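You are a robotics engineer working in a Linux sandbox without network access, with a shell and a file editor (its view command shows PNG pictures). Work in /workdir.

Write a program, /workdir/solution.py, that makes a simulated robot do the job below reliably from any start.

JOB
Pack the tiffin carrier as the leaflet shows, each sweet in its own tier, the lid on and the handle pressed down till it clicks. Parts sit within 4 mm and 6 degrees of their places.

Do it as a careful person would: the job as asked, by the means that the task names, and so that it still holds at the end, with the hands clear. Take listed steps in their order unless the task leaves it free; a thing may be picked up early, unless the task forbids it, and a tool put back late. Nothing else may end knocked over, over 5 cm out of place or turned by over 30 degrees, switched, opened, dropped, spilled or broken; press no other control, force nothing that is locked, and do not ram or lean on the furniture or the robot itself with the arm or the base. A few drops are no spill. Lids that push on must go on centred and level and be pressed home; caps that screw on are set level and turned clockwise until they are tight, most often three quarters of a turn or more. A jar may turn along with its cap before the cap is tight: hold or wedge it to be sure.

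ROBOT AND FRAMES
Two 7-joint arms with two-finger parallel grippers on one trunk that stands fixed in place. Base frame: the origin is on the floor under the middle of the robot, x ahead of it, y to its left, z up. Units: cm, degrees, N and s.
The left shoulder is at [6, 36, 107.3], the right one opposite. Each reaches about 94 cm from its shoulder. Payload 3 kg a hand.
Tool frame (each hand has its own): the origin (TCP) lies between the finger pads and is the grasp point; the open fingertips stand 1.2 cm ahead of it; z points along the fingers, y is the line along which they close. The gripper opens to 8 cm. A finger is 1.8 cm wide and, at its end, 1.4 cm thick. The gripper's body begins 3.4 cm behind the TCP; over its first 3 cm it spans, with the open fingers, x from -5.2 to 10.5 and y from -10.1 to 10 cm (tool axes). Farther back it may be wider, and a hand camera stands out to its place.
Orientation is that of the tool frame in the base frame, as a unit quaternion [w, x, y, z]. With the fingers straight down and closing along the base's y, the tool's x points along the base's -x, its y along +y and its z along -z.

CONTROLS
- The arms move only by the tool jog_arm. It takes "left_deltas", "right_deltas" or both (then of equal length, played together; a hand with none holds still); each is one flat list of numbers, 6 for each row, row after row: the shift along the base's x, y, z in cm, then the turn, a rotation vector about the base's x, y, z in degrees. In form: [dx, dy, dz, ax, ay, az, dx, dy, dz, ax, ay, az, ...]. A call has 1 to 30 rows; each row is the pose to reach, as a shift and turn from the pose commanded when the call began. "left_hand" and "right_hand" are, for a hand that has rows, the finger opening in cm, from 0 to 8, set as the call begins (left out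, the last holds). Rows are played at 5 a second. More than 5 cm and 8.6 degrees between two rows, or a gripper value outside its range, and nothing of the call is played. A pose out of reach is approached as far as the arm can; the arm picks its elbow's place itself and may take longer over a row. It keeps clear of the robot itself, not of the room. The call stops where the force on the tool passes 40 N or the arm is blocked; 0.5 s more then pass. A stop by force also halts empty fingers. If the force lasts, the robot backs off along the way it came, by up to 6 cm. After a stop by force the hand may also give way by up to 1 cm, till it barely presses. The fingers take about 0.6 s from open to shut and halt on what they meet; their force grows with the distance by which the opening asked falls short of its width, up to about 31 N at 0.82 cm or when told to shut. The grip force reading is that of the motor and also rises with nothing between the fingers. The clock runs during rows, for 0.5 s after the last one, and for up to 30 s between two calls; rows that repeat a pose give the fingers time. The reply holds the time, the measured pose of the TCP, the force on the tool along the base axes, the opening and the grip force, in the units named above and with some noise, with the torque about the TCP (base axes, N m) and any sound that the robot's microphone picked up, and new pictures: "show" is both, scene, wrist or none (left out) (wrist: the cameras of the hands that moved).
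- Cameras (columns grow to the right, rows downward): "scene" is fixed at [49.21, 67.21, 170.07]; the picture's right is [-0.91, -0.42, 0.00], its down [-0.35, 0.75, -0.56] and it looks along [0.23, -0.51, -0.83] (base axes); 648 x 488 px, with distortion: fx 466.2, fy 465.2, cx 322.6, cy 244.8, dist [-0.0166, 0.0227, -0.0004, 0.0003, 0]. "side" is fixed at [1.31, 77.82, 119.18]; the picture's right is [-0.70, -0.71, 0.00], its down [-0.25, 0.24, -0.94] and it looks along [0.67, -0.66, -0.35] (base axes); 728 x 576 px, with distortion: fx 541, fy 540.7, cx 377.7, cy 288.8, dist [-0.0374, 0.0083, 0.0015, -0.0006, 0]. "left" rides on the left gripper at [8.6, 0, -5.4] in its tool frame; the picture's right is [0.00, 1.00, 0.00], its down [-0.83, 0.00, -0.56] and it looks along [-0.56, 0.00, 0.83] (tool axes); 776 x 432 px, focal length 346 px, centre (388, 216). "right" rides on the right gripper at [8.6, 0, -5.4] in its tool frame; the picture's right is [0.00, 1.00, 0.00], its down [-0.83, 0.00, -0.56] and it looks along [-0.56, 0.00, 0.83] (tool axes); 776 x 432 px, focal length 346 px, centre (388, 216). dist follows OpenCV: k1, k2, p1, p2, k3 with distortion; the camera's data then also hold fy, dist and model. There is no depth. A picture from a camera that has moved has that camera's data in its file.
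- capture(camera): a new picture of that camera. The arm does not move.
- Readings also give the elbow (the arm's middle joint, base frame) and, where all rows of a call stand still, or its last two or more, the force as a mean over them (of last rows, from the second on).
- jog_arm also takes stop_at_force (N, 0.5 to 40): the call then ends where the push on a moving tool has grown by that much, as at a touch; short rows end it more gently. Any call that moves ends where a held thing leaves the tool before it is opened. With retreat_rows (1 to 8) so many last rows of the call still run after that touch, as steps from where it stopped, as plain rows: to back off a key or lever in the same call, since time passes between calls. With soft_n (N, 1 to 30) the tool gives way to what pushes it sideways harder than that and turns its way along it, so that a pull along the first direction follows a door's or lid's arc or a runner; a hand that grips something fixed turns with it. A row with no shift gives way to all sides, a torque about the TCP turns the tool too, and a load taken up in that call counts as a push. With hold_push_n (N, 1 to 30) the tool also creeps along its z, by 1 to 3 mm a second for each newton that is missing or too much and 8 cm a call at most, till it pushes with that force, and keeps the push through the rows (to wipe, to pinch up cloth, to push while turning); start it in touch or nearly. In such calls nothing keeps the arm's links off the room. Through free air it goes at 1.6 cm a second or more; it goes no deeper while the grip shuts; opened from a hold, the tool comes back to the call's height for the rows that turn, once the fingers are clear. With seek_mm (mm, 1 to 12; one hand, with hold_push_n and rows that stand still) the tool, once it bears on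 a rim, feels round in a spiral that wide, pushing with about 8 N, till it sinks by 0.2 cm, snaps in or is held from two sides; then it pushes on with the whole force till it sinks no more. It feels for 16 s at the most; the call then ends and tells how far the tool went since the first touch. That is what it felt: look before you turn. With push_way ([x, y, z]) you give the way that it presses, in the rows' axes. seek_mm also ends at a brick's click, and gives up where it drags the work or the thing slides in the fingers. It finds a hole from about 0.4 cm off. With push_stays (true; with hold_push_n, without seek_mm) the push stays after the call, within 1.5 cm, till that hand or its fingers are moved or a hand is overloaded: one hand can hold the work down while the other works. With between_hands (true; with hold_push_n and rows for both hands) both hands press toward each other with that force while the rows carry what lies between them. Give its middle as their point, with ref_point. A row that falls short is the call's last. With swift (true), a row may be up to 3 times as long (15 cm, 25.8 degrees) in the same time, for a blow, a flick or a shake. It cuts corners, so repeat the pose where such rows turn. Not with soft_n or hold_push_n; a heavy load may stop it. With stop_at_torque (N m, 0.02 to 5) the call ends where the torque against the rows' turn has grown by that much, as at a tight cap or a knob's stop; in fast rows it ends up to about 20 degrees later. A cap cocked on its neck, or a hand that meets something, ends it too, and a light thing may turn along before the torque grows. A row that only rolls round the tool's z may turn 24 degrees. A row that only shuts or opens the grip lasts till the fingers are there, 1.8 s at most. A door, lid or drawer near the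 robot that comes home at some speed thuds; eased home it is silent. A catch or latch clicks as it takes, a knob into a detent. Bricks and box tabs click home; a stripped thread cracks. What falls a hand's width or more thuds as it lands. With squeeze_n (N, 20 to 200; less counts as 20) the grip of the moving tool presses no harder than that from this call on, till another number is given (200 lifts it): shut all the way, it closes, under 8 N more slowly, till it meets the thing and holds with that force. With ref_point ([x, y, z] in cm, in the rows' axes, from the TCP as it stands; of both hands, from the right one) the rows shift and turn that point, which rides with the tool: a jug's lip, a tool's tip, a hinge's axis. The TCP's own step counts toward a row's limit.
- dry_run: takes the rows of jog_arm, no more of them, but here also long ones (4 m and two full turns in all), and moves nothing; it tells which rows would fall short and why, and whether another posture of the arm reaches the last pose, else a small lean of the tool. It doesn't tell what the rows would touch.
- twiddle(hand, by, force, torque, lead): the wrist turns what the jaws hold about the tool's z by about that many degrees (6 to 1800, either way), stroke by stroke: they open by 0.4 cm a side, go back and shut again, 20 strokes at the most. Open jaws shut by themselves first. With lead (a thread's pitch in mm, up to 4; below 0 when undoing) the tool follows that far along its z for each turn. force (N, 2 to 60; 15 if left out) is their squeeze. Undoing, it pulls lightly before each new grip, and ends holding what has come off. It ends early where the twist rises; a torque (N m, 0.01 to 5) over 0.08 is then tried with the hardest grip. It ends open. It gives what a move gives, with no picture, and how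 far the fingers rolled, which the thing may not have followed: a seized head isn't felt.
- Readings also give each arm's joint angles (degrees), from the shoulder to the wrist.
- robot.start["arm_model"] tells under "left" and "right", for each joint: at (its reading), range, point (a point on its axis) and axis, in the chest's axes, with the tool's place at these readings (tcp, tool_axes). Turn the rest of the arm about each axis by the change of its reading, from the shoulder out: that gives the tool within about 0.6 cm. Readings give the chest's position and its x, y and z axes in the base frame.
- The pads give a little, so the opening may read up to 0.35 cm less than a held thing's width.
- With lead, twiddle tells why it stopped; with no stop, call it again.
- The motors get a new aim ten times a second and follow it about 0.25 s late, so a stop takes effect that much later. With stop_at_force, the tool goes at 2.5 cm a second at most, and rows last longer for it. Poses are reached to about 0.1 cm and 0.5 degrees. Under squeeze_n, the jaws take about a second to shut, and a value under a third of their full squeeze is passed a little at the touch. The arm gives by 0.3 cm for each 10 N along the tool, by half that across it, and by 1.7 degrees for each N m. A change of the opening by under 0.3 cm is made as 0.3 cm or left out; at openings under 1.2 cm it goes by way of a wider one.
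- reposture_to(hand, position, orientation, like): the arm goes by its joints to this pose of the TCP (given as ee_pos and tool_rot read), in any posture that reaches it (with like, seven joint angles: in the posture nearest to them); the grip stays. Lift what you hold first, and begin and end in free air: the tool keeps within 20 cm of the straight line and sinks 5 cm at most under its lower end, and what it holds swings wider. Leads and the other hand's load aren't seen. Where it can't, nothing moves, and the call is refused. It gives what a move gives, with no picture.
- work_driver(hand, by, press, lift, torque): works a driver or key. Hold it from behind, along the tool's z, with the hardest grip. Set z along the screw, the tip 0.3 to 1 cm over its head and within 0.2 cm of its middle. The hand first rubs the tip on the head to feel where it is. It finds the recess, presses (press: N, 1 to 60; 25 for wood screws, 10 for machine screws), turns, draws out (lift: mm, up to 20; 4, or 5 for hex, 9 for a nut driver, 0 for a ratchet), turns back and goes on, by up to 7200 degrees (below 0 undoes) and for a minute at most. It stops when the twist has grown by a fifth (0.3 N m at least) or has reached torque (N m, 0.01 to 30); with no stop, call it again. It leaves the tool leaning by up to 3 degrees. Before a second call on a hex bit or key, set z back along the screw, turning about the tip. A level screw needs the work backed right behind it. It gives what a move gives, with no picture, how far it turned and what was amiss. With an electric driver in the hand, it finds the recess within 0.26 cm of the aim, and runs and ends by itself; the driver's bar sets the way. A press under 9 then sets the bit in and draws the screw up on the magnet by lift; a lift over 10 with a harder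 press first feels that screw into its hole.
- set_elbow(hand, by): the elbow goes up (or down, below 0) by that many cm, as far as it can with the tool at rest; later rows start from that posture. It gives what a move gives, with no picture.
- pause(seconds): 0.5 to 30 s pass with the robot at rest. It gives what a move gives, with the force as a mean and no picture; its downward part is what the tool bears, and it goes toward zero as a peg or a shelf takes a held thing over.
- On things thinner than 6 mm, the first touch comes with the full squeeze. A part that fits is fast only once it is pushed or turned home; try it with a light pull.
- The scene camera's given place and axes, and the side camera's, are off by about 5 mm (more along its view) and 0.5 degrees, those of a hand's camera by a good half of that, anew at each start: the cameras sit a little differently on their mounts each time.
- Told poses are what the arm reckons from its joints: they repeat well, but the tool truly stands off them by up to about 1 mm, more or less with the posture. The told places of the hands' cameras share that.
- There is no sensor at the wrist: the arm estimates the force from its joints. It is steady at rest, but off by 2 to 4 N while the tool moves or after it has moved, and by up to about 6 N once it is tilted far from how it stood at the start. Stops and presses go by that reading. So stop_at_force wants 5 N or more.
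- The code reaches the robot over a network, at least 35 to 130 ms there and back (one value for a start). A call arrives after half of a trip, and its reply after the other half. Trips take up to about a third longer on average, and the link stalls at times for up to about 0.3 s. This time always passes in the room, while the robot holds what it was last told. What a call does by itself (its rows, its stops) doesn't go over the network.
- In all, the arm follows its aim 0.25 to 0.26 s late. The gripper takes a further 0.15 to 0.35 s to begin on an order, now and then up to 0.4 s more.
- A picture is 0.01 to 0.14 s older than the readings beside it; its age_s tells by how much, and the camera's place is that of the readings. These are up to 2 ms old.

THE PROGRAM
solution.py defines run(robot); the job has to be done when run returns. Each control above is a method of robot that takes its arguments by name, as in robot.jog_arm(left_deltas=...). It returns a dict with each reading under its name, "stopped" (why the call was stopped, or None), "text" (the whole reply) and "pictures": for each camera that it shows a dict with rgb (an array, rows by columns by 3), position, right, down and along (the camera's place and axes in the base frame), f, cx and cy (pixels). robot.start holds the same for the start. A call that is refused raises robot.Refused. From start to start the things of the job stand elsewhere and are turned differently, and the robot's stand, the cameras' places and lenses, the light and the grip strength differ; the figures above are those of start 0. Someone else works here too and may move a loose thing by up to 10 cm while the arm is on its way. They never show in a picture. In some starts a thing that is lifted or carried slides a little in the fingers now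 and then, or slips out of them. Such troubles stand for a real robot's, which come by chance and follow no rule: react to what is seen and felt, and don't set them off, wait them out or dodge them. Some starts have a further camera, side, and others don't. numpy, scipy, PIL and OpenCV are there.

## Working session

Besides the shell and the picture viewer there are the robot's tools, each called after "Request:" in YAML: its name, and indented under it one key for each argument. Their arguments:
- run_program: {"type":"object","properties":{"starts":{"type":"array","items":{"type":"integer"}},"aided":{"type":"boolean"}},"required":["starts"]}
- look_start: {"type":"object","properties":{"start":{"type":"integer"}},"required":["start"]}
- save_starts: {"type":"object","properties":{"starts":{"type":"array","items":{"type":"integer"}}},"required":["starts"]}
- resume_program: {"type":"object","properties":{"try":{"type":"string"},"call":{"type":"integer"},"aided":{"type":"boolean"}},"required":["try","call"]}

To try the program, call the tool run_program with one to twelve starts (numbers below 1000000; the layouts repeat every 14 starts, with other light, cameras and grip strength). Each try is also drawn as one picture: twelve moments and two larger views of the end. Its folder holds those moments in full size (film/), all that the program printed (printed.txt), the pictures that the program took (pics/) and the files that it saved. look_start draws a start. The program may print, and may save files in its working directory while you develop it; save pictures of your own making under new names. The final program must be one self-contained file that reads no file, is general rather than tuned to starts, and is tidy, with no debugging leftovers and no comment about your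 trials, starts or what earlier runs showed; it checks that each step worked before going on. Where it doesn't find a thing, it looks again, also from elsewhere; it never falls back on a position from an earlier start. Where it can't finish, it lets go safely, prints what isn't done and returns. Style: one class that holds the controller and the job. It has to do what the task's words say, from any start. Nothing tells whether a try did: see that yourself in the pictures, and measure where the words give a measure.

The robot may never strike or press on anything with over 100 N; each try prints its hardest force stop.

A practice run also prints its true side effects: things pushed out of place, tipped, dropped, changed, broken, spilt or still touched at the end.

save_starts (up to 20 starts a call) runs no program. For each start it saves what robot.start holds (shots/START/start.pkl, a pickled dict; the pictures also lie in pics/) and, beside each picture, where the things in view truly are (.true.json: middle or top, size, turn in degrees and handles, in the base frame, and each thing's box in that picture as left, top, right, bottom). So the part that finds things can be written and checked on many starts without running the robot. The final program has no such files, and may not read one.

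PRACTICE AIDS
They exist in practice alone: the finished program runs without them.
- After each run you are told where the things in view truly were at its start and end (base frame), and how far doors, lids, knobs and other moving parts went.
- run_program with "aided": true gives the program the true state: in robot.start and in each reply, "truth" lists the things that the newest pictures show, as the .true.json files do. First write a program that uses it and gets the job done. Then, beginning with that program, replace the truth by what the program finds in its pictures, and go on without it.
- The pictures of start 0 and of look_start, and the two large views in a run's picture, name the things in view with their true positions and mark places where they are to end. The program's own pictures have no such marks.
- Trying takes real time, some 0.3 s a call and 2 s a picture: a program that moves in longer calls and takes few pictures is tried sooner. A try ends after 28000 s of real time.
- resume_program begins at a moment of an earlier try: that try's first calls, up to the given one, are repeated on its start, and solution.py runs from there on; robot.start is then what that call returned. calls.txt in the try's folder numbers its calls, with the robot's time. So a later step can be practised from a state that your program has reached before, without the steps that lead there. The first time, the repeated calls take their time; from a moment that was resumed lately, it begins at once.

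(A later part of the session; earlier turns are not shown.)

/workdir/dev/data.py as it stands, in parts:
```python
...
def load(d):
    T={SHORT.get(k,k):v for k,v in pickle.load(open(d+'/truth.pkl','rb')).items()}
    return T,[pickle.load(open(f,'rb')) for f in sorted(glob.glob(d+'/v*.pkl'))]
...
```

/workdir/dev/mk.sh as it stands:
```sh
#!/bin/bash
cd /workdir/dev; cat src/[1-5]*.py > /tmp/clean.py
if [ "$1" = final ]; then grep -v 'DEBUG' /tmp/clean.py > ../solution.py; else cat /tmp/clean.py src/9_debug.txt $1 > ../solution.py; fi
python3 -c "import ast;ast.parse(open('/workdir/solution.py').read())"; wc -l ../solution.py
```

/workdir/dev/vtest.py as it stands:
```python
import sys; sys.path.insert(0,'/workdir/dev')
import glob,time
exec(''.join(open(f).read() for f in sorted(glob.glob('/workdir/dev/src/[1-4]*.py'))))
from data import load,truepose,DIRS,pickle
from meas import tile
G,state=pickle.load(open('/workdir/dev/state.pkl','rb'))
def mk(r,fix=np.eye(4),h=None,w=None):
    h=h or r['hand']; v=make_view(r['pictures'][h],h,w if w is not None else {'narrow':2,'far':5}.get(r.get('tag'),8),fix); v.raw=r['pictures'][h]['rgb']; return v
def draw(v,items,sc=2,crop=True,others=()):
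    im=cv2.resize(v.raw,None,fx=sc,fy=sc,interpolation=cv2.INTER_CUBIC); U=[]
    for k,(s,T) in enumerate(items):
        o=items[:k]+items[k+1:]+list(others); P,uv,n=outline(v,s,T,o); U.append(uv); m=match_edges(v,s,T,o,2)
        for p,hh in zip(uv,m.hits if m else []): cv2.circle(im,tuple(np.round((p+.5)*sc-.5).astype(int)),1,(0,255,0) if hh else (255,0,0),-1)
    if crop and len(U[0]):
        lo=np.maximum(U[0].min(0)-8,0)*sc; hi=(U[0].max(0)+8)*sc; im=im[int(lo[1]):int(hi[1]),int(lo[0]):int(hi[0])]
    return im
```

Request:
run_program:
  starts: [150,151,152,153,154,155,156,157,158,159,160,161]

```text
start 150: the program ran to its end; ended at 642 s after 438 calls; force stops 0; side effects: none; picture: runs/057_start150/film.png
truly, at the start (base frame, cm): tiffin frame middle [66.1, 7.8, 80.7], turned -154.0 degrees; green tiffin tier middle [85.9, 32.8, 74.6], turned -133.0 degrees; palm cake middle [67.2, -24.3, 74.4], turned -167.0 degrees; yellow tiffin tier middle [64.5, 30.7, 74.6], turned 106.0 degrees; cotton cake middle [80.6, 18.9, 73.6], turned -113.0 degrees; blue tiffin tier middle [86.2, -8.6, 74.6], turned 135.0 degrees; coconut custard middle [76.2, -26.5, 73.6], turned -65.0 degrees; tiffin lid middle [66.4, 51.5, 73.8], turned -4.0 degrees; tiffin handle middle [91.0, -28.6, 73.3], turned -147.0 degrees; sweets board middle [64.2, -14.9, 72.4], turned -87.0 degrees
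truly, at the end (base frame, cm): tiffin frame middle [64.1, 14.0, 80.7], turned -91.0 degrees; green tiffin tier middle [64.1, 14.0, 74.9], turned 89.0 degrees; palm cake middle [64.1, 13.9, 74.5], turned -68.0 degrees; yellow tiffin tier middle [64.2, 14.0, 79.7], turned 89.0 degrees; cotton cake middle [64.3, 13.9, 79.3], turned -8.0 degrees; blue tiffin tier middle [64.1, 14.0, 84.5], turned 89.0 degrees; coconut custard middle [64.2, 14.1, 84.1], turned 10.0 degrees; tiffin lid middle [64.1, 14.0, 88.3], turned -35.0 degrees; tiffin handle middle [64.1, 14.0, 91.5], turned -91.0 degrees
Trouble: the blue tier slipped out of the fingers.
Trouble: the left arm was stopped in row 1 (left hand): the arm was blocked (hand on something outside); the commanded pose is now the measured one.
The carrier is packed and its handle has clicked.

start 151: the program ran to its end; ended at 533 s after 377 calls; force stops 0; side effects: none; picture: runs/057_start151/film.png
truly, at the start (base frame, cm): tiffin frame middle [75.6, 15.6, 80.7], turned -82.0 degrees; green tiffin tier middle [90.4, 23.9, 74.6], turned -93.0 degrees; palm cake middle [61.1, 2.8, 74.1], turned -87.0 degrees; yellow tiffin tier middle [67.6, 33.6, 74.6], turned 13.0 degrees; cotton cake middle [63.7, 18.6, 73.6], turned -6.0 degrees; blue tiffin tier middle [78.7, -9.1, 74.6], turned 177.0 degrees; coconut custard middle [77.0, 1.6, 73.6], turned 81.0 degrees; tiffin lid middle [77.7, 52.9, 73.8], turned -75.0 degrees; tiffin handle middle [76.9, -27.9, 73.3], turned 116.0 degrees; sweets board middle [64.5, -10.0, 72.4], turned -90.0 degrees
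truly, at the end (base frame, cm): tiffin frame middle [64.9, 68.9, 80.7], turned -90.0 degrees; green tiffin tier middle [65.0, 68.9, 74.9], turned -90.0 degrees; palm cake middle [64.9, 68.9, 74.5], turned 66.0 degrees; yellow tiffin tier middle [64.9, 69.0, 79.7], turned -90.0 degrees; cotton cake middle [65.0, 68.9, 79.3], turned 8.0 degrees; blue tiffin tier middle [64.9, 68.8, 84.5], turned 90.0 degrees; coconut custard middle [65.0, 68.8, 84.1], turned 52.0 degrees; tiffin lid middle [64.9, 68.9, 88.3], turned -60.0 degrees; tiffin handle middle [64.9, 68.9, 91.5], turned -90.0 degrees
The carrier is packed and its handle has clicked.

start 152: the program ran to its end; ended at 570 s after 412 calls; force stops 0; side effects: none; picture: runs/057_start152/film.png
truly, at the start (base frame, cm): tiffin frame middle [65.0, 27.8, 80.7], turned -30.0 degrees; green tiffin tier middle [91.7, 30.4, 74.6], turned -87.0 degrees; palm cake middle [68.6, -33.7, 73.6], turned -34.0 degrees; yellow tiffin tier middle [63.3, 5.8, 74.6], turned -85.0 degrees; cotton cake middle [78.5, 13.0, 73.6], turned -46.0 degrees; blue tiffin tier middle [88.3, -8.4, 74.6], turned -24.0 degrees; coconut custard middle [70.5, -16.6, 74.2], turned -49.0 degrees; tiffin lid middle [76.6, 52.1, 73.8], turned -150.0 degrees; tiffin handle middle [84.0, -25.5, 73.3], turned -22.0 degrees; sweets board middle [65.4, -14.9, 72.4], turned -90.0 degrees
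truly, at the end (base frame, cm): tiffin frame middle [64.9, 27.8, 80.7], turned -29.0 degrees; green tiffin tier middle [64.9, 27.8, 74.9], turned 151.0 degrees; palm cake middle [64.8, 27.8, 74.5], turned -52.0 degrees; yellow tiffin tier middle [64.9, 27.7, 79.7], turned -29.0 degrees; cotton cake middle [65.0, 27.7, 79.3], turned 30.0 degrees; blue tiffin tier middle [64.9, 27.7, 84.5], turned -29.0 degrees; coconut custard middle [64.9, 27.9, 84.1], turned -11.0 degrees; tiffin lid middle [64.8, 27.8, 88.3], turned -164.0 degrees; tiffin handle middle [64.9, 27.8, 91.5], turned -29.0 degrees
The carrier is packed and its handle has clicked.

start 153: the program ran to its end; ended at 497 s after 344 calls; force stops 0; side effects: none; picture: runs/057_start153/film.png
truly, at the start (base frame, cm): tiffin frame middle [78.6, 12.2, 80.7], turned 47.0 degrees; green tiffin tier middle [82.8, 31.8, 74.6], turned -144.0 degrees; palm cake middle [58.3, -25.1, 74.0], turned 174.0 degrees; yellow tiffin tier middle [64.1, 32.8, 74.6], turned -112.0 degrees; cotton cake middle [64.4, 0.7, 73.6], turned 74.0 degrees; blue tiffin tier middle [77.7, -11.4, 74.6], turned -108.0 degrees; coconut custard middle [62.3, 11.5, 73.6], turned -7.0 degrees; tiffin lid middle [83.5, 54.7, 73.8], turned -96.0 degrees; tiffin handle middle [91.1, -30.9, 73.3], turned 140.0 degrees; sweets board middle [64.5, -15.0, 72.4], turned -90.0 degrees
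truly, at the end (base frame, cm): tiffin frame middle [78.7, 12.1, 80.7], turned 49.0 degrees; green tiffin tier middle [78.7, 12.0, 74.9], turned -131.0 degrees; palm cake middle [78.8, 11.9, 74.5], turned -1.0 degrees; yellow tiffin tier middle [78.8, 12.1, 79.7], turned -131.0 degrees; cotton cake middle [78.7, 12.1, 79.3], turned 95.0 degrees; blue tiffin tier middle [78.8, 12.1, 84.5], turned -131.0 degrees; coconut custard middle [78.7, 12.0, 84.1], turned -78.0 degrees; tiffin lid middle [78.9, 11.9, 88.3], turned -146.0 degrees; tiffin handle middle [78.7, 12.1, 91.5], turned -131.0 degrees
The carrier is packed and its handle has clicked.

start 154: the program ran to its end; ended at 533 s after 386 calls; force stops 0; side effects: none; picture: runs/057_start154/film.png
truly, at the start (base frame, cm): tiffin frame middle [76.3, 3.9, 80.7], turned -92.0 degrees; green tiffin tier middle [88.2, 30.6, 74.6], turned -96.0 degrees; palm cake middle [61.5, -35.6, 73.6], turned 131.0 degrees; yellow tiffin tier middle [69.9, 22.8, 74.6], turned -180.0 degrees; cotton cake middle [61.1, -12.4, 74.4], turned 113.0 degrees; blue tiffin tier middle [81.3, -14.1, 74.6], turned -152.0 degrees; coconut custard middle [60.8, -21.0, 74.4], turned 173.0 degrees; tiffin lid middle [72.7, 51.1, 73.8], turned -52.0 degrees; tiffin handle middle [81.3, -33.6, 73.3], turned -150.0 degrees; sweets board middle [63.6, -18.4, 72.4], turned -104.0 degrees
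truly, at the end (base frame, cm): tiffin frame middle [71.1, 3.0, 80.7], turned -92.0 degrees; green tiffin tier middle [71.1, 3.0, 74.9], turned 88.0 degrees; palm cake middle [71.1, 3.0, 74.5], turned 160.0 degrees; yellow tiffin tier middle [71.2, 3.1, 79.7], turned -92.0 degrees; cotton cake middle [71.2, 3.0, 79.3], turned 162.0 degrees; blue tiffin tier middle [71.0, 3.0, 84.5], turned -92.0 degrees; coconut custard middle [71.0, 3.2, 84.1], turned 96.0 degrees; tiffin lid middle [71.1, 3.1, 88.3], turned -84.0 degrees; tiffin handle middle [71.1, 3.0, 91.5], turned -91.0 degrees
The carrier is packed and its handle has clicked.

start 155: the program ran to its end; ended at 559 s after 419 calls; force stops 0; side effects: none; picture: runs/057_start155/film.png
truly, at the start (base frame, cm): tiffin frame middle [71.6, 10.5, 80.7], turned 84.0 degrees; green tiffin tier middle [84.0, 28.2, 74.6], turned -108.0 degrees; palm cake middle [62.9, -25.4, 74.1], turned 52.0 degrees; yellow tiffin tier middle [64.8, 41.8, 74.6], turned -78.0 degrees; cotton cake middle [61.8, -14.0, 74.4], turned 171.0 degrees; blue tiffin tier middle [85.4, -3.4, 74.6], turned -86.0 degrees; coconut custard middle [66.4, 25.8, 73.6], turned 72.0 degrees; tiffin lid middle [82.1, 48.7, 73.8], turned 146.0 degrees; tiffin handle middle [78.5, -21.3, 73.3], turned 161.0 degrees; sweets board middle [62.4, -12.6, 72.4], turned -84.0 degrees; leaflet middle [107.4, 21.9, 85.3], turned -94.0 degrees
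truly, at the end (base frame, cm): tiffin frame middle [68.2, 8.1, 80.7], turned 90.0 degrees; green tiffin tier middle [68.1, 8.1, 74.9], turned 90.0 degrees; palm cake middle [68.0, 8.1, 74.5], turned 178.0 degrees; yellow tiffin tier middle [68.2, 8.1, 79.7], turned -90.0 degrees; cotton cake middle [68.2, 8.1, 79.3], turned 172.0 degrees; blue tiffin tier middle [68.1, 8.1, 84.5], turned -90.0 degrees; coconut custard middle [67.9, 8.2, 84.1], turned 141.0 degrees; tiffin lid middle [68.2, 8.1, 88.3], turned 116.0 degrees; tiffin handle middle [68.2, 8.1, 91.5], turned -90.0 degrees
Trouble: the palm cake isn't where it was.
The carrier is packed and its handle has clicked.

start 156: the program ran to its end; ended at 474 s after 355 calls; force stops 0; side effects: none; picture: runs/057_start156/film.png
truly, at the start (base frame, cm): tiffin frame middle [82.5, 24.8, 80.7], turned 26.0 degrees; green tiffin tier middle [81.2, 59.3, 74.6], turned 71.0 degrees; palm cake middle [71.2, -18.1, 73.6], turned 16.0 degrees; yellow tiffin tier middle [71.4, 41.3, 74.6], turned 168.0 degrees; cotton cake middle [65.0, 20.9, 74.4], turned -179.0 degrees; blue tiffin tier middle [83.7, 5.9, 74.6], turned -31.0 degrees; coconut custard middle [58.9, -1.8, 73.6], turned -68.0 degrees; tiffin lid middle [63.7, 63.3, 73.8], turned -72.0 degrees; tiffin handle middle [90.3, -14.6, 73.3], turned 140.0 degrees; sweets board middle [65.9, 10.1, 72.4], turned -76.0 degrees
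truly, at the end (base frame, cm): tiffin frame middle [82.6, 24.8, 80.7], turned 25.0 degrees; green tiffin tier middle [82.7, 24.9, 74.9], turned 25.0 degrees; palm cake middle [82.8, 24.8, 74.5], turned 32.0 degrees; yellow tiffin tier middle [82.7, 24.8, 79.7], turned -155.0 degrees; cotton cake middle [82.7, 24.8, 79.3], turned 179.0 degrees; blue tiffin tier middle [82.7, 24.8, 84.5], turned 24.0 degrees; coconut custard middle [82.7, 24.9, 84.1], turned -58.0 degrees; tiffin lid middle [82.6, 24.9, 88.3], turned -106.0 degrees; tiffin handle middle [82.6, 24.8, 91.5], turned 25.0 degrees
Trouble: the yellow tier slipped out of the fingers.
The carrier is packed and its handle has clicked.

start 157: the program ran to its end; ended at 537 s after 381 calls; force stops 0; side effects: none; picture: runs/057_start157/film.png
truly, at the start (base frame, cm): tiffin frame middle [80.9, 12.3, 80.7], turned -84.0 degrees; green tiffin tier middle [84.9, 32.8, 74.6], turned -174.0 degrees; palm cake middle [66.0, -19.3, 74.1], turned 74.0 degrees; yellow tiffin tier middle [65.6, 31.6, 74.6], turned -24.0 degrees; cotton cake middle [66.6, 16.9, 73.6], turned -112.0 degrees; blue tiffin tier middle [82.0, -8.0, 74.6], turned -23.0 degrees; coconut custard middle [58.8, 18.6, 73.6], turned 89.0 degrees; tiffin lid middle [86.5, 56.3, 73.8], turned 140.0 degrees; tiffin handle middle [79.7, -23.0, 73.3], turned 170.0 degrees; sweets board middle [64.6, -6.8, 72.4], turned -85.0 degrees
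truly, at the end (base frame, cm): tiffin frame middle [76.0, 6.9, 80.7], turned -91.0 degrees; green tiffin tier middle [75.9, 6.9, 74.9], turned -90.0 degrees; palm cake middle [75.8, 6.8, 74.5], turned -60.0 degrees; yellow tiffin tier middle [75.9, 6.9, 79.7], turned -91.0 degrees; cotton cake middle [76.0, 6.9, 79.3], turned -142.0 degrees; blue tiffin tier middle [75.9, 6.8, 84.5], turned -90.0 degrees; coconut custard middle [75.7, 6.7, 84.1], turned 148.0 degrees; tiffin lid middle [75.9, 6.7, 88.3], turned 77.0 degrees; tiffin handle middle [76.0, 6.9, 91.5], turned -91.0 degrees
The carrier is packed and its handle has clicked.

start 158: the program ran to its end; ended at 512 s after 369 calls; force stops 0; side effects: none; picture: runs/057_start158/film.png
truly, at the start (base frame, cm): tiffin frame middle [83.0, 14.7, 80.7], turned 151.0 degrees; green tiffin tier middle [87.6, 38.8, 74.6], turned 74.0 degrees; palm cake middle [74.7, -31.9, 73.6], turned 152.0 degrees; yellow tiffin tier middle [65.8, 34.5, 74.6], turned 4.0 degrees; cotton cake middle [59.9, -9.9, 74.4], turned 47.0 degrees; blue tiffin tier middle [86.7, -7.3, 74.6], turned 105.0 degrees; coconut custard middle [74.9, -22.6, 73.6], turned 96.0 degrees; tiffin lid middle [70.8, 52.0, 73.8], turned -179.0 degrees; tiffin handle middle [71.8, -3.6, 73.3], turned 87.0 degrees; sweets board middle [61.5, -2.7, 72.4], turned -91.0 degrees
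truly, at the end (base frame, cm): tiffin frame middle [61.8, 16.1, 80.7], turned -90.0 degrees; green tiffin tier middle [61.8, 16.2, 74.9], turned -90.0 degrees; palm cake middle [61.8, 16.2, 74.5], turned 168.0 degrees; yellow tiffin tier middle [61.7, 16.2, 79.7], turned -90.0 degrees; cotton cake middle [61.7, 16.2, 79.3], turned 46.0 degrees; blue tiffin tier middle [61.7, 16.1, 84.5], turned 90.0 degrees; coconut custard middle [61.7, 16.1, 84.1], turned 156.0 degrees; tiffin lid middle [61.7, 16.2, 88.3], turned 151.0 degrees; tiffin handle middle [61.8, 16.1, 91.5], turned -90.0 degrees
Trouble: the yellow tier slipped out of the fingers.
Trouble: the handle slipped out of the fingers.
The carrier is packed and its handle has clicked.

start 159: the program ran to its end; ended at 527 s after 379 calls; force stops 0; side effects: none; picture: runs/057_start159/film.png
truly, at the start (base frame, cm): tiffin frame middle [81.7, 13.3, 80.7], turned 107.0 degrees; green tiffin tier middle [82.9, 34.5, 74.6], turned 5.0 degrees; palm cake middle [67.9, 6.7, 73.6], turned 141.0 degrees; yellow tiffin tier middle [64.1, 23.4, 74.6], turned -36.0 degrees; cotton cake middle [57.7, -11.5, 73.6], turned -47.0 degrees; blue tiffin tier middle [79.2, -12.7, 74.6], turned -88.0 degrees; coconut custard middle [60.8, -22.6, 74.1], turned 69.0 degrees; tiffin lid middle [90.7, 50.8, 73.8], turned 180.0 degrees; tiffin handle middle [79.6, -30.0, 73.3], turned -148.0 degrees; sweets board middle [64.5, -10.0, 72.4], turned -90.0 degrees
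truly, at the end (base frame, cm): tiffin frame middle [67.2, 59.8, 80.7], turned 92.0 degrees; green tiffin tier middle [67.3, 59.9, 74.9], turned 92.0 degrees; palm cake middle [67.2, 59.9, 74.5], turned -130.0 degrees; yellow tiffin tier middle [67.3, 59.9, 79.7], turned -88.0 degrees; cotton cake middle [67.4, 59.7, 79.3], turned -15.0 degrees; blue tiffin tier middle [67.3, 59.8, 84.5], turned -88.0 degrees; coconut custard middle [67.3, 59.9, 84.1], turned 24.0 degrees; tiffin lid middle [67.4, 59.9, 88.3], turned -31.0 degrees; tiffin handle middle [67.2, 59.8, 91.5], turned -88.0 degrees
Trouble: the handle slipped out of the fingers.
The carrier is packed and its handle has clicked.

start 160: the program ran to its end; ended at 487 s after 344 calls; force stops 0; side effects: none; picture: runs/057_start160/film.png
truly, at the start (base frame, cm): tiffin frame middle [82.7, 10.3, 80.7], turned 100.0 degrees; green tiffin tier middle [85.9, 29.7, 74.6], turned 10.0 degrees; palm cake middle [65.7, -15.0, 74.4], turned 54.0 degrees; yellow tiffin tier middle [63.2, 28.7, 74.6], turned -121.0 degrees; cotton cake middle [62.8, 12.6, 73.6], turned 58.0 degrees; blue tiffin tier middle [79.8, -13.1, 74.6], turned -164.0 degrees; coconut custard middle [66.1, 3.9, 73.6], turned -127.0 degrees; tiffin lid middle [73.9, 48.9, 73.8], turned -48.0 degrees; tiffin handle middle [81.7, -33.7, 73.3], turned 8.0 degrees; sweets board middle [65.3, -16.1, 72.4], turned -90.0 degrees
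truly, at the end (base frame, cm): tiffin frame middle [66.0, 65.0, 80.7], turned 90.0 degrees; green tiffin tier middle [66.0, 65.0, 74.9], turned 89.0 degrees; palm cake middle [66.0, 65.0, 74.5], turned 127.0 degrees; yellow tiffin tier middle [66.0, 65.1, 79.7], turned -90.0 degrees; cotton cake middle [66.1, 65.1, 79.3], turned 27.0 degrees; blue tiffin tier middle [66.1, 65.1, 84.5], turned -90.0 degrees; coconut custard middle [66.0, 65.1, 84.1], turned -172.0 degrees; tiffin lid middle [66.0, 65.1, 88.3], turned -49.0 degrees; tiffin handle middle [66.0, 65.0, 91.5], turned -90.0 degrees
The carrier is packed and its handle has clicked.

start 161: the program ran to its end; ended at 506 s after 345 calls; force stops 0; side effects: none; picture: runs/057_start161/film.png
truly, at the start (base frame, cm): tiffin frame middle [83.4, 18.8, 80.7], turned -110.0 degrees; green tiffin tier middle [85.2, 37.1, 74.6], turned 20.0 degrees; palm cake middle [63.1, 5.2, 73.6], turned -22.0 degrees; yellow tiffin tier middle [66.2, 29.1, 74.6], turned -68.0 degrees; cotton cake middle [71.6, 13.2, 73.6], turned 92.0 degrees; blue tiffin tier middle [87.0, -2.4, 74.6], turned -89.0 degrees; coconut custard middle [65.2, -10.0, 74.4], turned -42.0 degrees; tiffin lid middle [70.0, 55.9, 73.8], turned 119.0 degrees; tiffin handle middle [90.1, -20.8, 73.3], turned 1.0 degrees; sweets board middle [68.7, -12.4, 72.4], turned -79.0 degrees
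truly, at the end (base frame, cm): tiffin frame middle [72.0, 70.7, 80.7], turned -91.0 degrees; green tiffin tier middle [72.0, 70.6, 74.9], turned 89.0 degrees; palm cake middle [72.0, 70.7, 74.5], turned 66.0 degrees; yellow tiffin tier middle [72.0, 70.7, 79.7], turned -91.0 degrees; cotton cake middle [72.1, 70.7, 79.3], turned 137.0 degrees; blue tiffin tier middle [71.9, 70.7, 84.5], turned -91.0 degrees; coconut custard middle [72.1, 70.6, 84.1], turned -40.0 degrees; tiffin lid middle [71.9, 70.6, 88.3], turned 44.0 degrees; tiffin handle middle [72.0, 70.7, 91.5], turned -91.0 degrees
The carrier is packed and its handle has clicked.
```

```bash
cd /workdir/dev; ./mk.sh; cat src/9_debug.txt; cat show.py; grep -n -v -E "jog_arm$|capture$|pause$" ../runs/057_start150/calls.txt | head
```

```text
1676 ../solution.py


# ---- dev only
import pickle, time, traceback
np.set_printoptions(precision=2, suppress=True, linewidth=200)
SHORT={'tiffin frame':'frame','green tiffin tier':'green tier','yellow tiffin tier':'yellow tier','blue tiffin tier':'blue tier','tiffin lid':'lid','tiffin handle':'handle','sweets board':'board'}
LOG=open('log.txt','w')
def log(*a): print(*a,file=LOG,flush=True)
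class Spy:
    def __init__(s,r): s.r=r; s.start=r.start; s.Refused=r.Refused; s.truth={}; s.n=0; s.last={}; s.prev=''; s.calls=0; s.t=0
    def jog_arm(s,**k):
        r=s.r.jog_arm(**k); s.calls+=1; s.t=r['time_s']; h='left' if 'left_deltas' in k else 'right'
        if r['stopped'] or r.get('heard') or 'short' in r['text'] or 'stop_at_force' in k or (h+'_hand' in k and abs(np.array(k[h+'_deltas'])).max()<1e-3):
            log('   c%d t%.0f'%(s.calls,s.t),h[0],r[h+'_ee_pos'],'F',r[h+'_contact_force'],'w',k.get(h+'_hand'),r[h+'_width'],r[h+'_gripper_force'],(r['stopped'] or '')[:45],r.get('heard') or '',*([r[h+'_joint angles'],r['text'][max(r['text'].find('short')-60,0):][:260].replace(chr(10),' ')] if 'short' in r['text'] else []))
        return r
    def capture(s,**k):
        r=s.r.capture(**k); s.calls+=1; s.truth={SHORT.get(t['name'],t['name']):t for t in r.get('truth',[])}
        for n,t in s.truth.items():
            o=s.last.get(n); s.last[n]=t
            if o and n!=getattr(DEBUG,'cur','') and norm(np.subtract(o['centre'],t['centre']))>0.5 and not (n==s.prev): log('  TRUE-MOVE c%d'%s.calls,n,o['centre'],t['centre'],o['yaw'],t['yaw'],t['tilt'])
        return r
    def reposture_to(s,**k):
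        s.calls+=1; r=s.r.reposture_to(**k); log('  REPOSTURE c%d'%s.calls,k['hand'],r[k['hand']+'_joint angles'],r['stopped']); return r
    def __getattr__(s,n):
        def f(**k):
            s.calls+=1; return getattr(s.r,n)(**k)
        return f
def overlay(view,items,others=()):
    im=cv2.resize(view.raw,None,fx=1.5,fy=1.5)
    for k,(p,T) in enumerate(items):
        o=items[:k]+items[k+1:]+list(others); uv=outline(view,p,T,o)[1]; m=match_edges(view,p,T,o,2)
        for q,hh in zip(uv,m.hits if m else []): cv2.circle(im,tuple(np.round((q+.5)*1.5-.5).astype(int)),1,(0,255,0) if hh else (255,0,0),-1)
    return im[...,::-1]
SIZE={'frame':17.5,'lid':3.6,'handle':7.5,**{n:5.2 for n in TIERS},**{n:3.3 for n in SWEETS}}
_mv=make_view
def make_view(picture,hand,width,corr):
    v=_mv(picture,hand,width,corr); v.raw=picture['rgb']; v.args=(picture,hand,width,corr); return v
class Dbg(TiffinPacker):
    def err(s,name,T,view=None):
        t=(view.truth if view else s.robot.truth).get(name)
        if not t: return ''
        e=carry(T,(0,0,SIZE[name]/2))-t['centre']
        return 'err%s yaw%.1f tilt%.1f/%s'%(e,(heading(T[:,0])-t['yaw']+90)%180-90 if name not in SWEETS+['lid'] else 0,tilt_of(T),t['tilt'])
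    def look(s,hand):
        v=super().look(hand); v.truth=s.robot.truth; v.id=s.robot.calls
        pickle.dump(dict(args=v.args,truth=v.truth,places=s.places,loads=s.loads,packed=s.packed,bare=s.bare,tools={h:s.tool(h) for h in SIDES}),open('v%03d.pkl'%v.id,'wb')); return v
    def observe(s,views,seek=()):
        old=dict(s.places); seen=super().observe(views,seek); v=views[-1]
        moved=['%s %.1f'%(n,apart(old[n],s.places[n])[0]) for n in old if apart(old[n],s.places[n])[0]>1]
        miss=[n for n,(p,w) in s.world().items() if n not in seen and views_of(p,w,views,s.others(n))]
        cur=getattr(s,'cur','frame'); cur=cur if cur in s.places else 'frame'
        if len(views)==1 or moved or miss: log('  obs c%d'%v.id,cur,s.err(cur,s.places[cur],v) if cur in seen else 'UNSEEN','MOVED %s'%moved if moved else '','MISS %s'%miss if miss else '')
        return seen
    def pick(s,name,plan):
        s.robot.prev=getattr(s,'cur',''); s.cur=name; log('PICK c%d'%s.robot.calls,name,plan.hand,'cost %.1f'%plan.cost,'lean',plan.grip.lean,'yaw',plan.grip.yaw,'slant %.0f'%apart(plan.grip.pose,plan.grip.held)[1],'from',s.places[name][:3,3],'to',plan.goal[:3,3]); return super().pick(name,plan)
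    def grip_forces(s,hand):
        f=super().grip_forces(hand); log('   forces c%d'%s.robot.calls,s.width(hand),f); return f
    def convey(s,hand,target):
        c=s.robot.calls; t=s.robot.t; super().convey(hand,target); log('  conveyed c%d-%d %.0fs'%(c,s.robot.calls,s.robot.t-t))
    def append(s,e):
        if e[0]=='load':
            _,hand,load,view,found,fits=e; d=inv(s.tool(hand))@found.pose@inv(load.pose)
            log('  load c%d'%view.id,load.name,'sup %.2f/%.2f n%d'%(fits[0].support,fits[-1].support,found.seen),'d',d[:3,3],turn_of(d).round(1),s.err(load.name,found.pose,view))
        if e[0]=='lower': log('  lowered',s.tool(e[1])[:3,3]-e[2][:3,3])
        if e[0]=='seat':
            _,name,view,where,seat,turn=e; t=view.truth
            log('  SEAT c%d'%view.id,name,(where-seat)[:3,3],'%.1f'%turn,s.err(name,where,view),'true',(np.array(t[name]['centre'])-t['frame']['centre']+[0,0,8.75-SIZE[name]/2]) if name in t and 'frame' in t else '')
        if e[0]=='note': log(*e[1:])
def run(robot):
    global DEBUG
    DEBUG=job=Dbg(Spy(robot))
    try: job.run()
    except Exception: log(traceback.format_exc()); print(traceback.format_exc()[-300:])
    import resource; print('MB',resource.getrusage(0).ru_maxrss//1000,'t',job.robot.t,'calls',job.robot.calls,'packed',job.packed)
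from vtest import *
def loadv(f):
    r=pickle.load(open(f,'rb')); v=make_view(*r['args']); v.raw=r['args'][0]['rgb']
    sh=lambda n:carrier_shape(r['packed']) if n=='frame' else SHAPES[n]
    items={n:(sh(n),w) for n,w in r['places'].items()}
    for h,l in r['loads'].items(): items[l.name]=(sh(l.name),r['tools'][h]@l.pose)
    return r,v,items
if __name__=='__main__':
    ims=[]
    for a in sys.argv[2:]:
        f=glob.glob('/workdir/runs/%s*/v%03d.pkl'%(sys.argv[1],int(a)))[0]; r,v,items=loadv(f)
        ims.append(cv2.putText(draw(v,list(items.values()),1 if len(sys.argv)>4 else 2,False).copy(),a,(4,16),0,.6,(255,255,0),2))
    tile(ims,'/tmp/m.png',1560)
375:375 542.2 s reposture_to
412:412 604.7 s reposture_to
437:437 641.5 s reposture_to
```

Request:
run_program:
  starts: [150,157,155,140]
  aided: true

```text
start 150: the program ran to its end; ended at 677 s after 485 calls; force stops 0; side effects: none; picture: runs/058_start150/film.png
truly, at the start (base frame, cm): tiffin frame middle [66.1, 7.8, 80.7], turned -154.0 degrees; green tiffin tier middle [85.9, 32.8, 74.6], turned -133.0 degrees; palm cake middle [67.2, -24.3, 74.4], turned -167.0 degrees; yellow tiffin tier middle [64.5, 30.7, 74.6], turned 106.0 degrees; cotton cake middle [80.6, 18.9, 73.6], turned -113.0 degrees; blue tiffin tier middle [86.2, -8.6, 74.6], turned 135.0 degrees; coconut custard middle [76.2, -26.5, 73.6], turned -65.0 degrees; tiffin lid middle [66.4, 51.5, 73.8], turned -4.0 degrees; tiffin handle middle [91.0, -28.6, 73.3], turned -147.0 degrees; sweets board middle [64.2, -14.9, 72.4], turned -87.0 degrees
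truly, at the end (base frame, cm): tiffin frame middle [64.0, 4.9, 80.7], turned -90.0 degrees; green tiffin tier middle [63.9, 4.8, 74.9], turned 90.0 degrees; palm cake middle [63.9, 4.7, 74.5], turned -120.0 degrees; yellow tiffin tier middle [64.0, 5.0, 79.7], turned 90.0 degrees; cotton cake middle [64.1, 4.9, 79.3], turned -157.0 degrees; blue tiffin tier middle [63.9, 5.0, 84.5], turned 91.0 degrees; coconut custard middle [64.1, 5.0, 84.1], turned -155.0 degrees; tiffin lid middle [63.9, 5.0, 88.3], turned -34.0 degrees; tiffin handle middle [64.0, 4.9, 91.5], turned -89.0 degrees
Trouble: there is no way to bring the cotton cake to the carrier.
Trouble: the handle slipped out of the fingers.
The carrier is packed and its handle has clicked.
MB 276 t 676.8 calls 485 packed 9

start 157: the program ran to its end; ended at 555 s after 394 calls; force stops 0; side effects: none; picture: runs/058_start157/film.png
truly, at the start (base frame, cm): tiffin frame middle [80.9, 12.3, 80.7], turned -84.0 degrees; green tiffin tier middle [84.9, 32.8, 74.6], turned -174.0 degrees; palm cake middle [66.0, -19.3, 74.1], turned 74.0 degrees; yellow tiffin tier middle [65.6, 31.6, 74.6], turned -24.0 degrees; cotton cake middle [66.6, 16.9, 73.6], turned -112.0 degrees; blue tiffin tier middle [82.0, -8.0, 74.6], turned -23.0 degrees; coconut custard middle [58.8, 18.6, 73.6], turned 89.0 degrees; tiffin lid middle [86.5, 56.3, 73.8], turned 140.0 degrees; tiffin handle middle [79.7, -23.0, 73.3], turned 170.0 degrees; sweets board middle [64.6, -6.8, 72.4], turned -85.0 degrees
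truly, at the end (base frame, cm): tiffin frame middle [76.0, 7.0, 80.7], turned -90.0 degrees; green tiffin tier middle [76.0, 7.0, 74.9], turned -90.0 degrees; palm cake middle [75.9, 7.0, 74.5], turned -25.0 degrees; yellow tiffin tier middle [76.0, 7.0, 79.7], turned -90.0 degrees; cotton cake middle [76.1, 6.8, 79.3], turned -142.0 degrees; blue tiffin tier middle [76.1, 6.9, 84.5], turned -90.0 degrees; coconut custard middle [76.1, 7.0, 84.1], turned 149.0 degrees; tiffin lid middle [76.1, 7.0, 88.3], turned 51.0 degrees; tiffin handle middle [76.0, 7.0, 91.5], turned -90.0 degrees
Trouble: there is no way to bring the palm cake to the carrier.
Trouble: the lid slipped out of the fingers.
The carrier is packed and its handle has clicked.
MB 273 t 554.9 calls 394 packed 9

start 155: the program ran to its end; ended at 526 s after 389 calls; force stops 0; side effects: none; picture: runs/058_start155/film.png
truly, at the start (base frame, cm): tiffin frame middle [71.6, 10.5, 80.7], turned 84.0 degrees; green tiffin tier middle [84.0, 28.2, 74.6], turned -108.0 degrees; palm cake middle [62.9, -25.4, 74.1], turned 52.0 degrees; yellow tiffin tier middle [64.8, 41.8, 74.6], turned -78.0 degrees; cotton cake middle [61.8, -14.0, 74.4], turned 171.0 degrees; blue tiffin tier middle [85.4, -3.4, 74.6], turned -86.0 degrees; coconut custard middle [66.4, 25.8, 73.6], turned 72.0 degrees; tiffin lid middle [82.1, 48.7, 73.8], turned 146.0 degrees; tiffin handle middle [78.5, -21.3, 73.3], turned 161.0 degrees; sweets board middle [62.4, -12.6, 72.4], turned -84.0 degrees; leaflet middle [107.4, 21.9, 85.3], turned -94.0 degrees
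truly, at the end (base frame, cm): tiffin frame middle [68.1, 7.9, 80.7], turned 89.0 degrees; green tiffin tier middle [68.0, 7.9, 74.9], turned 89.0 degrees; palm cake middle [68.0, 7.8, 74.5], turned 78.0 degrees; yellow tiffin tier middle [68.1, 8.0, 79.7], turned -91.0 degrees; cotton cake middle [68.1, 8.0, 79.3], turned 155.0 degrees; blue tiffin tier middle [68.0, 7.9, 84.5], turned -91.0 degrees; coconut custard middle [68.0, 8.0, 84.1], turned 143.0 degrees; tiffin lid middle [68.1, 7.9, 88.3], turned 115.0 degrees; tiffin handle middle [68.1, 7.9, 91.5], turned -91.0 degrees
The carrier is packed and its handle has clicked.
MB 276 t 526.4 calls 389 packed 9

start 140: the program ran to its end; ended at 491 s after 339 calls; force stops 0; side effects: none; picture: runs/058_start140/film.png
truly, at the start (base frame, cm): tiffin frame middle [76.3, 3.9, 80.7], turned -92.0 degrees; green tiffin tier middle [88.2, 30.6, 74.6], turned -96.0 degrees; palm cake middle [61.5, -35.6, 73.6], turned 131.0 degrees; yellow tiffin tier middle [69.9, 22.8, 74.6], turned -180.0 degrees; cotton cake middle [61.1, -12.4, 74.4], turned 113.0 degrees; blue tiffin tier middle [81.3, -14.1, 74.6], turned -152.0 degrees; coconut custard middle [60.8, -21.0, 74.4], turned 173.0 degrees; tiffin lid middle [72.7, 51.1, 73.8], turned -52.0 degrees; tiffin handle middle [81.3, -33.6, 73.3], turned -150.0 degrees; sweets board middle [63.6, -18.4, 72.4], turned -104.0 degrees
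truly, at the end (base frame, cm): tiffin frame middle [71.2, 3.1, 80.7], turned -90.0 degrees; green tiffin tier middle [71.2, 3.1, 74.9], turned 90.0 degrees; palm cake middle [71.0, 3.1, 74.5], turned -136.0 degrees; yellow tiffin tier middle [71.3, 3.2, 79.7], turned -91.0 degrees; cotton cake middle [71.3, 3.2, 79.3], turned 97.0 degrees; blue tiffin tier middle [71.3, 3.1, 84.5], turned -90.0 degrees; coconut custard middle [71.3, 3.1, 84.1], turned 96.0 degrees; tiffin lid middle [71.3, 3.1, 88.3], turned -83.0 degrees; tiffin handle middle [71.2, 3.1, 91.5], turned -90.0 degrees
Trouble: the palm cake isn't where it was.
The carrier is packed and its handle has clicked.
MB 276 t 490.6 calls 339 packed 9
```

```bash
cd /workdir/dev; ./mk.sh final; cd ../runs/057_start150; ls film; ls pics | tr '\n' ' ' | cut -c1-2500; echo; sed -n 300,438p calls.txt | awk '{printf "%s:%s:%s ", $1,$2,substr($4,1,3)}'; echo; cat printed.txt; ls pics/*.json | tail -1 | xargs cat
```

```text
1595 ../solution.py
00_0s.png
01_41s.png
02_68s.png
03_103s.png
04_133s.png
05_166s.png
06_206s.png
07_257s.png
08_320s.png
09_440s.png
10_546s.png
11_642s.png
000_left.json 000_left.png 000_right.json 000_right.png 000_scene.json 000_scene.png 000_side.json 000_side.png 002_left.json 002_left.png 004_right.json 004_right.png 007_right.json 007_right.png 009_left.json 009_left.png 013_left.json 013_left.png 017_right.json 017_right.png 020_right.json 020_right.png 022_left.json 022_left.png 026_left.json 026_left.png 028_left.json 028_left.png 036_left.json 036_left.png 045_left.json 045_left.png 047_right.json 047_right.png 052_left.json 052_left.png 055_left.json 055_left.png 061_left.json 061_left.png 066_left.json 066_left.png 071_left.json 071_left.png 084_left.json 084_left.png 086_left.json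 086_left.png 089_right.json 089_right.png 093_right.json 093_right.png 096_right.json 096_right.png 111_right.json 111_right.png 119_right.json 119_right.png 129_right.json 129_right.png 143_right.json 143_right.png 145_right.json 145_right.png 147_left.json 147_left.png 152_left.json 152_left.png 154_left.json 154_left.png 161_left.json 161_left.png 164_left.json 164_left.png 171_left.json 171_left.png 182_left.json 182_left.png 184_left.json 184_left.png 186_right.json 186_right.png 192_left.json 192_left.png 194_left.json 194_left.png 203_left.json 203_left.png 206_left.json 206_left.png 209_left.json 209_left.png 217_left.json 217_left.png 219_left.json 219_left.png 221_right.json 221_right.png 226_right.json 226_right.png 228_right.json 228_right.png 233_right.json 233_right.png 238_right.json 238_right.png 240_left.json 240_left.png 245_right.json 245_right.png 247_right.json 247_right.png 253_right.json 253_right.png 256_right.json 256_right.png 263_right.json 263_right.png 269_right.json 269_right.png 271_right.json 271_right.png 273_left.json 273_left.png 278_right.json 278_right.png 280_right.json 280_right.png 289_right.json 289_right.png 291_right.json 291_right.png 299_right.json 299_right.png 305_right.json 305_right.png 314_right.json 314_right.png 318_left.json 318_left.png 333_left.json 333_left.png 335_left.json 335_left.png 337_right.json 337_right.png 341_left.json 341_left.png 343_left.json 343_left.png 349_left.json 349_left.png 353_left.json 353_left.png 359_left.json 359_left.png 366_left.json 366_left.png 369_left.json 369_left.png 371_right.json 371_right.png 375_right.json 375_right.png 377_right.json 377_right.png 382_right.json 382_right.png 389_left.json 389_left.png 392_right.json 392_right.png 396_right.json 396_right.png 398_right.json 398_right.png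 403_right.json 403_right.png 406_right

300:432.4:jog 301:433.6:jog 302:433.8:cap 303:435.1:jog 304:435.3:cap 305:436.2:jog 306:438.3:jog 307:440.1:jog 308:440.9:jog 309:441.0:cap 310:445.8:jog 311:447.5:jog 312:448.3:jog 313:448.5:cap 314:449.5:jog 315:450.3:jog 316:451.2:jog 317:452.1:jog 318:452.9:jog 319:453.1:cap 320:454.1:jog 321:455.0:jog 322:457.7:jog 323:458.9:jog 324:460.2:jog 325:461.6:jog 326:461.8:cap 327:464.6:jog 328:464.8:cap 329:467.6:jog 330:467.8:cap 331:470.0:jog 332:475.4:jog 333:476.6:jog 334:476.8:cap 335:477.9:jog 336:478.1:cap 337:479.0:jog 338:481.3:jog 339:482.5:jog 340:483.5:jog 341:483.7:cap 342:487.7:jog 343:489.7:jog 344:490.9:jog 345:492.0:jog 346:494.2:jog 347:494.3:cap 348:496.1:jog 349:498.6:jog 350:498.8:cap 351:501.3:jog 352:503.8:jog 353:505.2:jog 354:505.4:cap 355:506.5:jog 356:506.7:cap 357:507.7:jog 358:509.9:jog 359:511.2:jog 360:512.0:jog 361:512.2:cap 362:516.6:jog 363:516.8:cap 364:522.3:jog 365:524.9:jog 366:525.9:jog 367:526.0:cap 368:527.7:jog 369:528.5:jog 370:529.6:jog 371:530.5:jog 372:531.9:jog 373:536.5:jog 374:540.0:jog 375:542.2:rep 376:546.4:jog 377:548.5:jog 378:549.8:jog 379:551.0:jog 380:553.2:jog 381:553.3:cap 382:555.6:jog 383:557.8:jog 384:558.0:cap 385:560.5:jog 386:563.6:jog 387:565.6:jog 388:565.8:cap 389:567.0:jog 390:567.2:cap 391:568.3:jog 392:569.2:jog 393:570.1:jog 394:572.1:jog 395:573.6:jog 396:574.4:jog 397:574.6:cap 398:579.2:jog 399:579.3:cap 400:584.8:jog 401:587.5:jog 402:588.3:jog 403:588.5:cap 404:589.8:jog 405:590.6:jog 406:592.7:jog 407:594.6:jog 408:595.9:jog 409:596.9:jog 410:598.1:jog 411:602.8:jog 412:604.7:rep 413:610.2:jog 414:612.2:jog 415:613.1:jog 416:613.2:cap 417:614.2:jog 418:615.1:jog 419:616.7:jog 420:617.5:jog 421:618.4:jog 422:618.5:cap 423:619.5:jog 424:621.6:jog 425:622.9:jog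 426:623.9:jog 427:625.2:jog 428:625.3:cap 429:627.2:jog 430:629.8:jog 431:631.6:jog 432:634.0:jog 433:634.8:jog 434:636.3:jog 435:636.4:cap 436:639.8:jog 437:641.5:rep 438:642.4:jog 
Trouble: the blue tier slipped out of the fingers.
Trouble: the left arm was stopped in row 1 (left hand): the arm was blocked (hand on something outside); the commanded pose is now the measured one.
The carrier is packed and its handle has clicked.
{"position": [64.4, 22.67, 105.26], "right": [0.9999, -0.0156, -0.0004], "down": [-0.0127, -0.8274, 0.5615], "along": [-0.0091, -0.5614, -0.8275], "f": 346.5, "cx": 388.0, "cy": 216.0, "age_s": 0.127}
```

View /workdir/runs/057_start150/film.png

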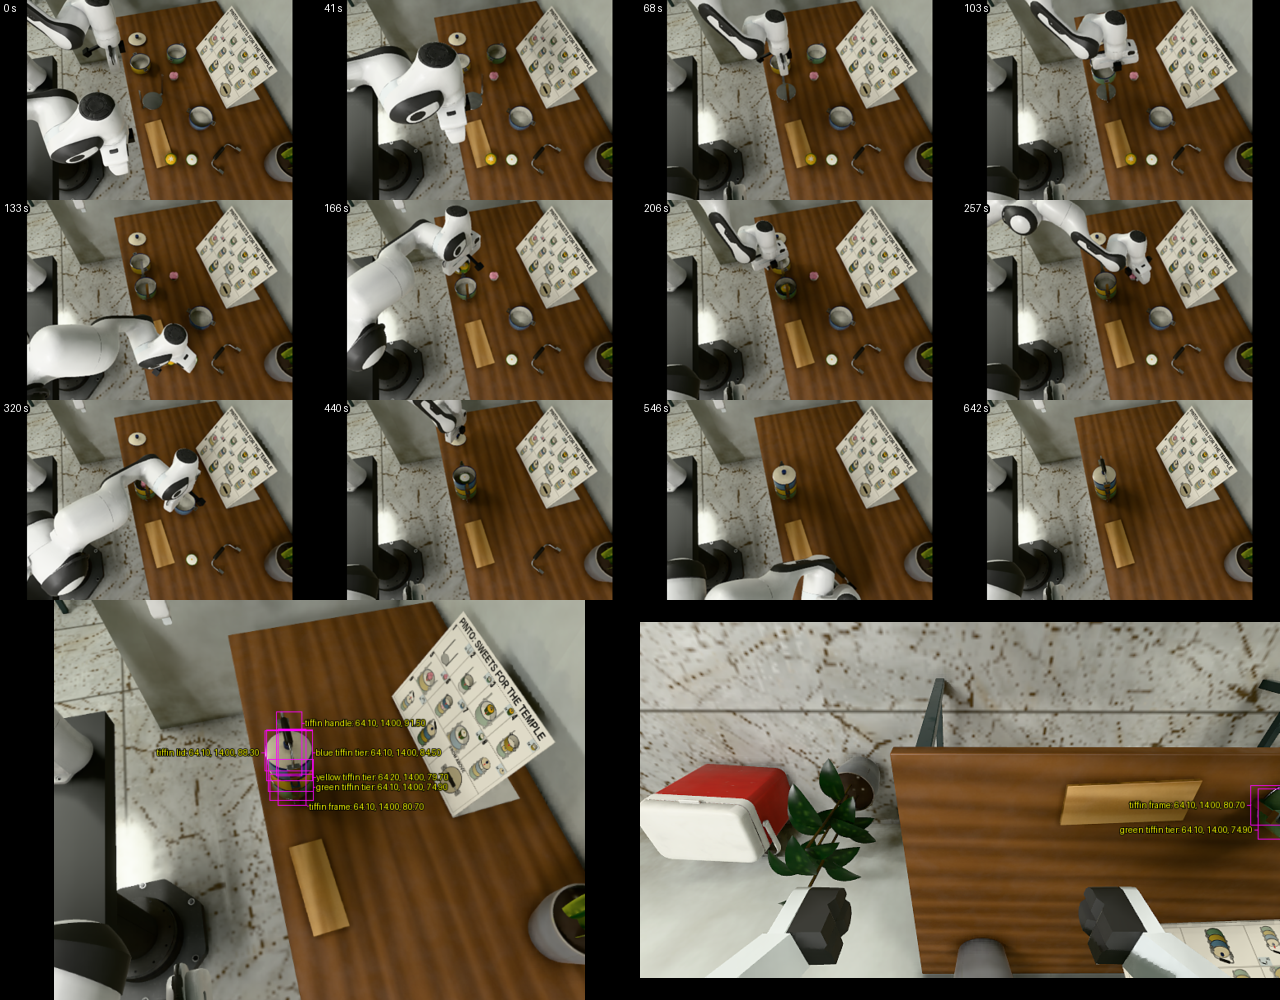

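```bash
cd /workdir/runs/057_start150; ls pics | grep png | tail -22 | tr '\n' ' '; python3 - <<'E'
import cv2,numpy as np,json
fs=['371_right','375_right','389_left','406_right']
import glob
fs=[f for f in sorted(glob.glob('pics/*.png')) if 369<=int(f[5:8])<=414]
print(fs)
sel=[f for f in fs if int(f[5:8]) in (371,375,377,382,403,406)][:6]
ims=[cv2.putText(cv2.imread(f),f,(5,20),0,.7,(0,255,255),2) for f in sel]
for f in sel: print(f,json.load(open(f[:-3]+'json')))
while len(ims)%2: ims.append(ims[0]*0)
cv2.imwrite('/tmp/m.png',np.vstack([np.hstack(ims[i:i+2]) for i in range(0,len(ims),2)]))
E
grep -n "def plan_offer\|def offers\|def handover\|HANDLE_GRIP\|^def " /workdir/dev/src/4_plan.py
```

```text
371_right.png 375_right.png 377_right.png 382_right.png 389_left.png 392_right.png 396_right.png 398_right.png 403_right.png 406_right.png 410_right.png 425_left.png 428_right.png 432_right.png 434_right.png 441_right.png 444_right.png 448_right.png 462_left.png 468_left.png 474_left.png 481_left.png ['pics/369_left.png', 'pics/371_right.png', 'pics/375_right.png', 'pics/377_right.png', 'pics/382_right.png', 'pics/389_left.png', 'pics/392_right.png', 'pics/396_right.png', 'pics/398_right.png', 'pics/403_right.png', 'pics/406_right.png', 'pics/410_right.png']
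pics/371_right.png {'position': [47.25, -16.14, 115.48], 'right': [-0.0017, 1.0, 0.0006], 'down': [0.8282, 0.001, 0.5604], 'along': [0.5604, 0.0014, -0.8282], 'f': 346.5, 'cx': 388.0, 'cy': 216.0, 'age_s': 0.113}
pics/375_right.png {'position': [89.13, -37.95, 94.02], 'right': [-0.8345, -0.551, -0.0003], 'down': [-0.5381, 0.8148, 0.2159], 'along': [-0.1188, 0.1803, -0.9764], 'f': 346.5, 'cx': 388.0, 'cy': 216.0, 'age_s': 0.107}
pics/377_right.png {'position': [89.08, -38.26, 86.32], 'right': [-0.8424, -0.5389, 0.005], 'down': [-0.5217, 0.8178, 0.243], 'along': [-0.1351, 0.2021, -0.97], 'f': 346.5, 'cx': 388.0, 'cy': 216.0, 'age_s': 0.12}
pics/382_right.png {'position': [90.03, -39.54, 84.86], 'right': [-0.842, -0.5394, 0.0049], 'down': [-0.5224, 0.8177, 0.2417], 'along': [-0.1344, 0.201, -0.9703], 'f': 346.5, 'cx': 388.0, 'cy': 216.0, 'age_s': 0.123}
pics/403_right.png {'position': [73.43, -48.61, 83.71], 'right': [-0.7145, 0.6996, -0.0075], 'down': [0.6381, 0.6561, 0.403], 'along': [0.2869, 0.2832, -0.9152], 'f': 346.5, 'cx': 388.0, 'cy': 216.0, 'age_s': 0.119}
pics/406_right.png {'position': [79.72, -21.42, 78.43], 'right': [-0.9999, 0.0048, -0.0131], 'down': [-0.0123, 0.134, 0.9909], 'along': [0.0065, 0.991, -0.134], 'f': 346.5, 'cx': 388.0, 'cy': 216.0, 'age_s': 0.114}
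11:HANDLE_GRIP = pose((0, 0, 6.6), (0, 180, 0))  # the tool on the upright handle
15:def other_than(hand):
19:def shoulder(hand):
23:def down(point, yaw=0.0, lean=0.0):
28:def levelled(where, height=0.0):
33:def on_table(where):
37:def make_grip(cost, closing, held, opening, yaw, lean):
42:def grips(name):
69:             for tool in [HANDLE_GRIP @ turned(yaw) @ pose(turn=(0, lean, 0))]]  # for the upright handle
72:def posture(hand, tool):
90:def reach_into(site, hand):
95:def strain(hand, tool):
103:def hand_blocks(hand, opening):
113:def clearance(hand, tool, opening, foreign, own):
131:def crowding(gap):
135:def cloud(world, *left_out):
140:def at_height(tool, height):
145:def grips_of(name, where):
149:def grasp_pose(name, where):
153:def pick_cost(world, name, hand, grip):
162:def place_cost(world, name, hand, tool, opening, onto=None):
170:def plan_move(world, name, goals, ways, hands=SIDES, onto=None, suits=lambda goal: True):
194:def turns_of(name):
199:def seats_of(world, name):
203:def plan_packing(world, name):
213:        goals.append((cost + place_cost(world, name, "left", offer @ HANDLE_GRIP, 5), offer))
218:def plan_overlook(site):
226:def plan_vantage(world, name, view, tool, held):
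239:def plan_centring(world, name, holder):
266:def free_spots(world, name, bare, hands):
292:def plan_staging(world, name, bare):
307:def plan_righting(world, name, bare):
327:def can_lift(world, name):
333:def outlook(world, first):
346:def plan_site(world, count, bare):
361:def waypoints(hand, start, target, stride, least=1):
375:def ground_track(things, bare, hand, ends, radius):
396:def low_route(world, bare, hand, body, start, target):
```

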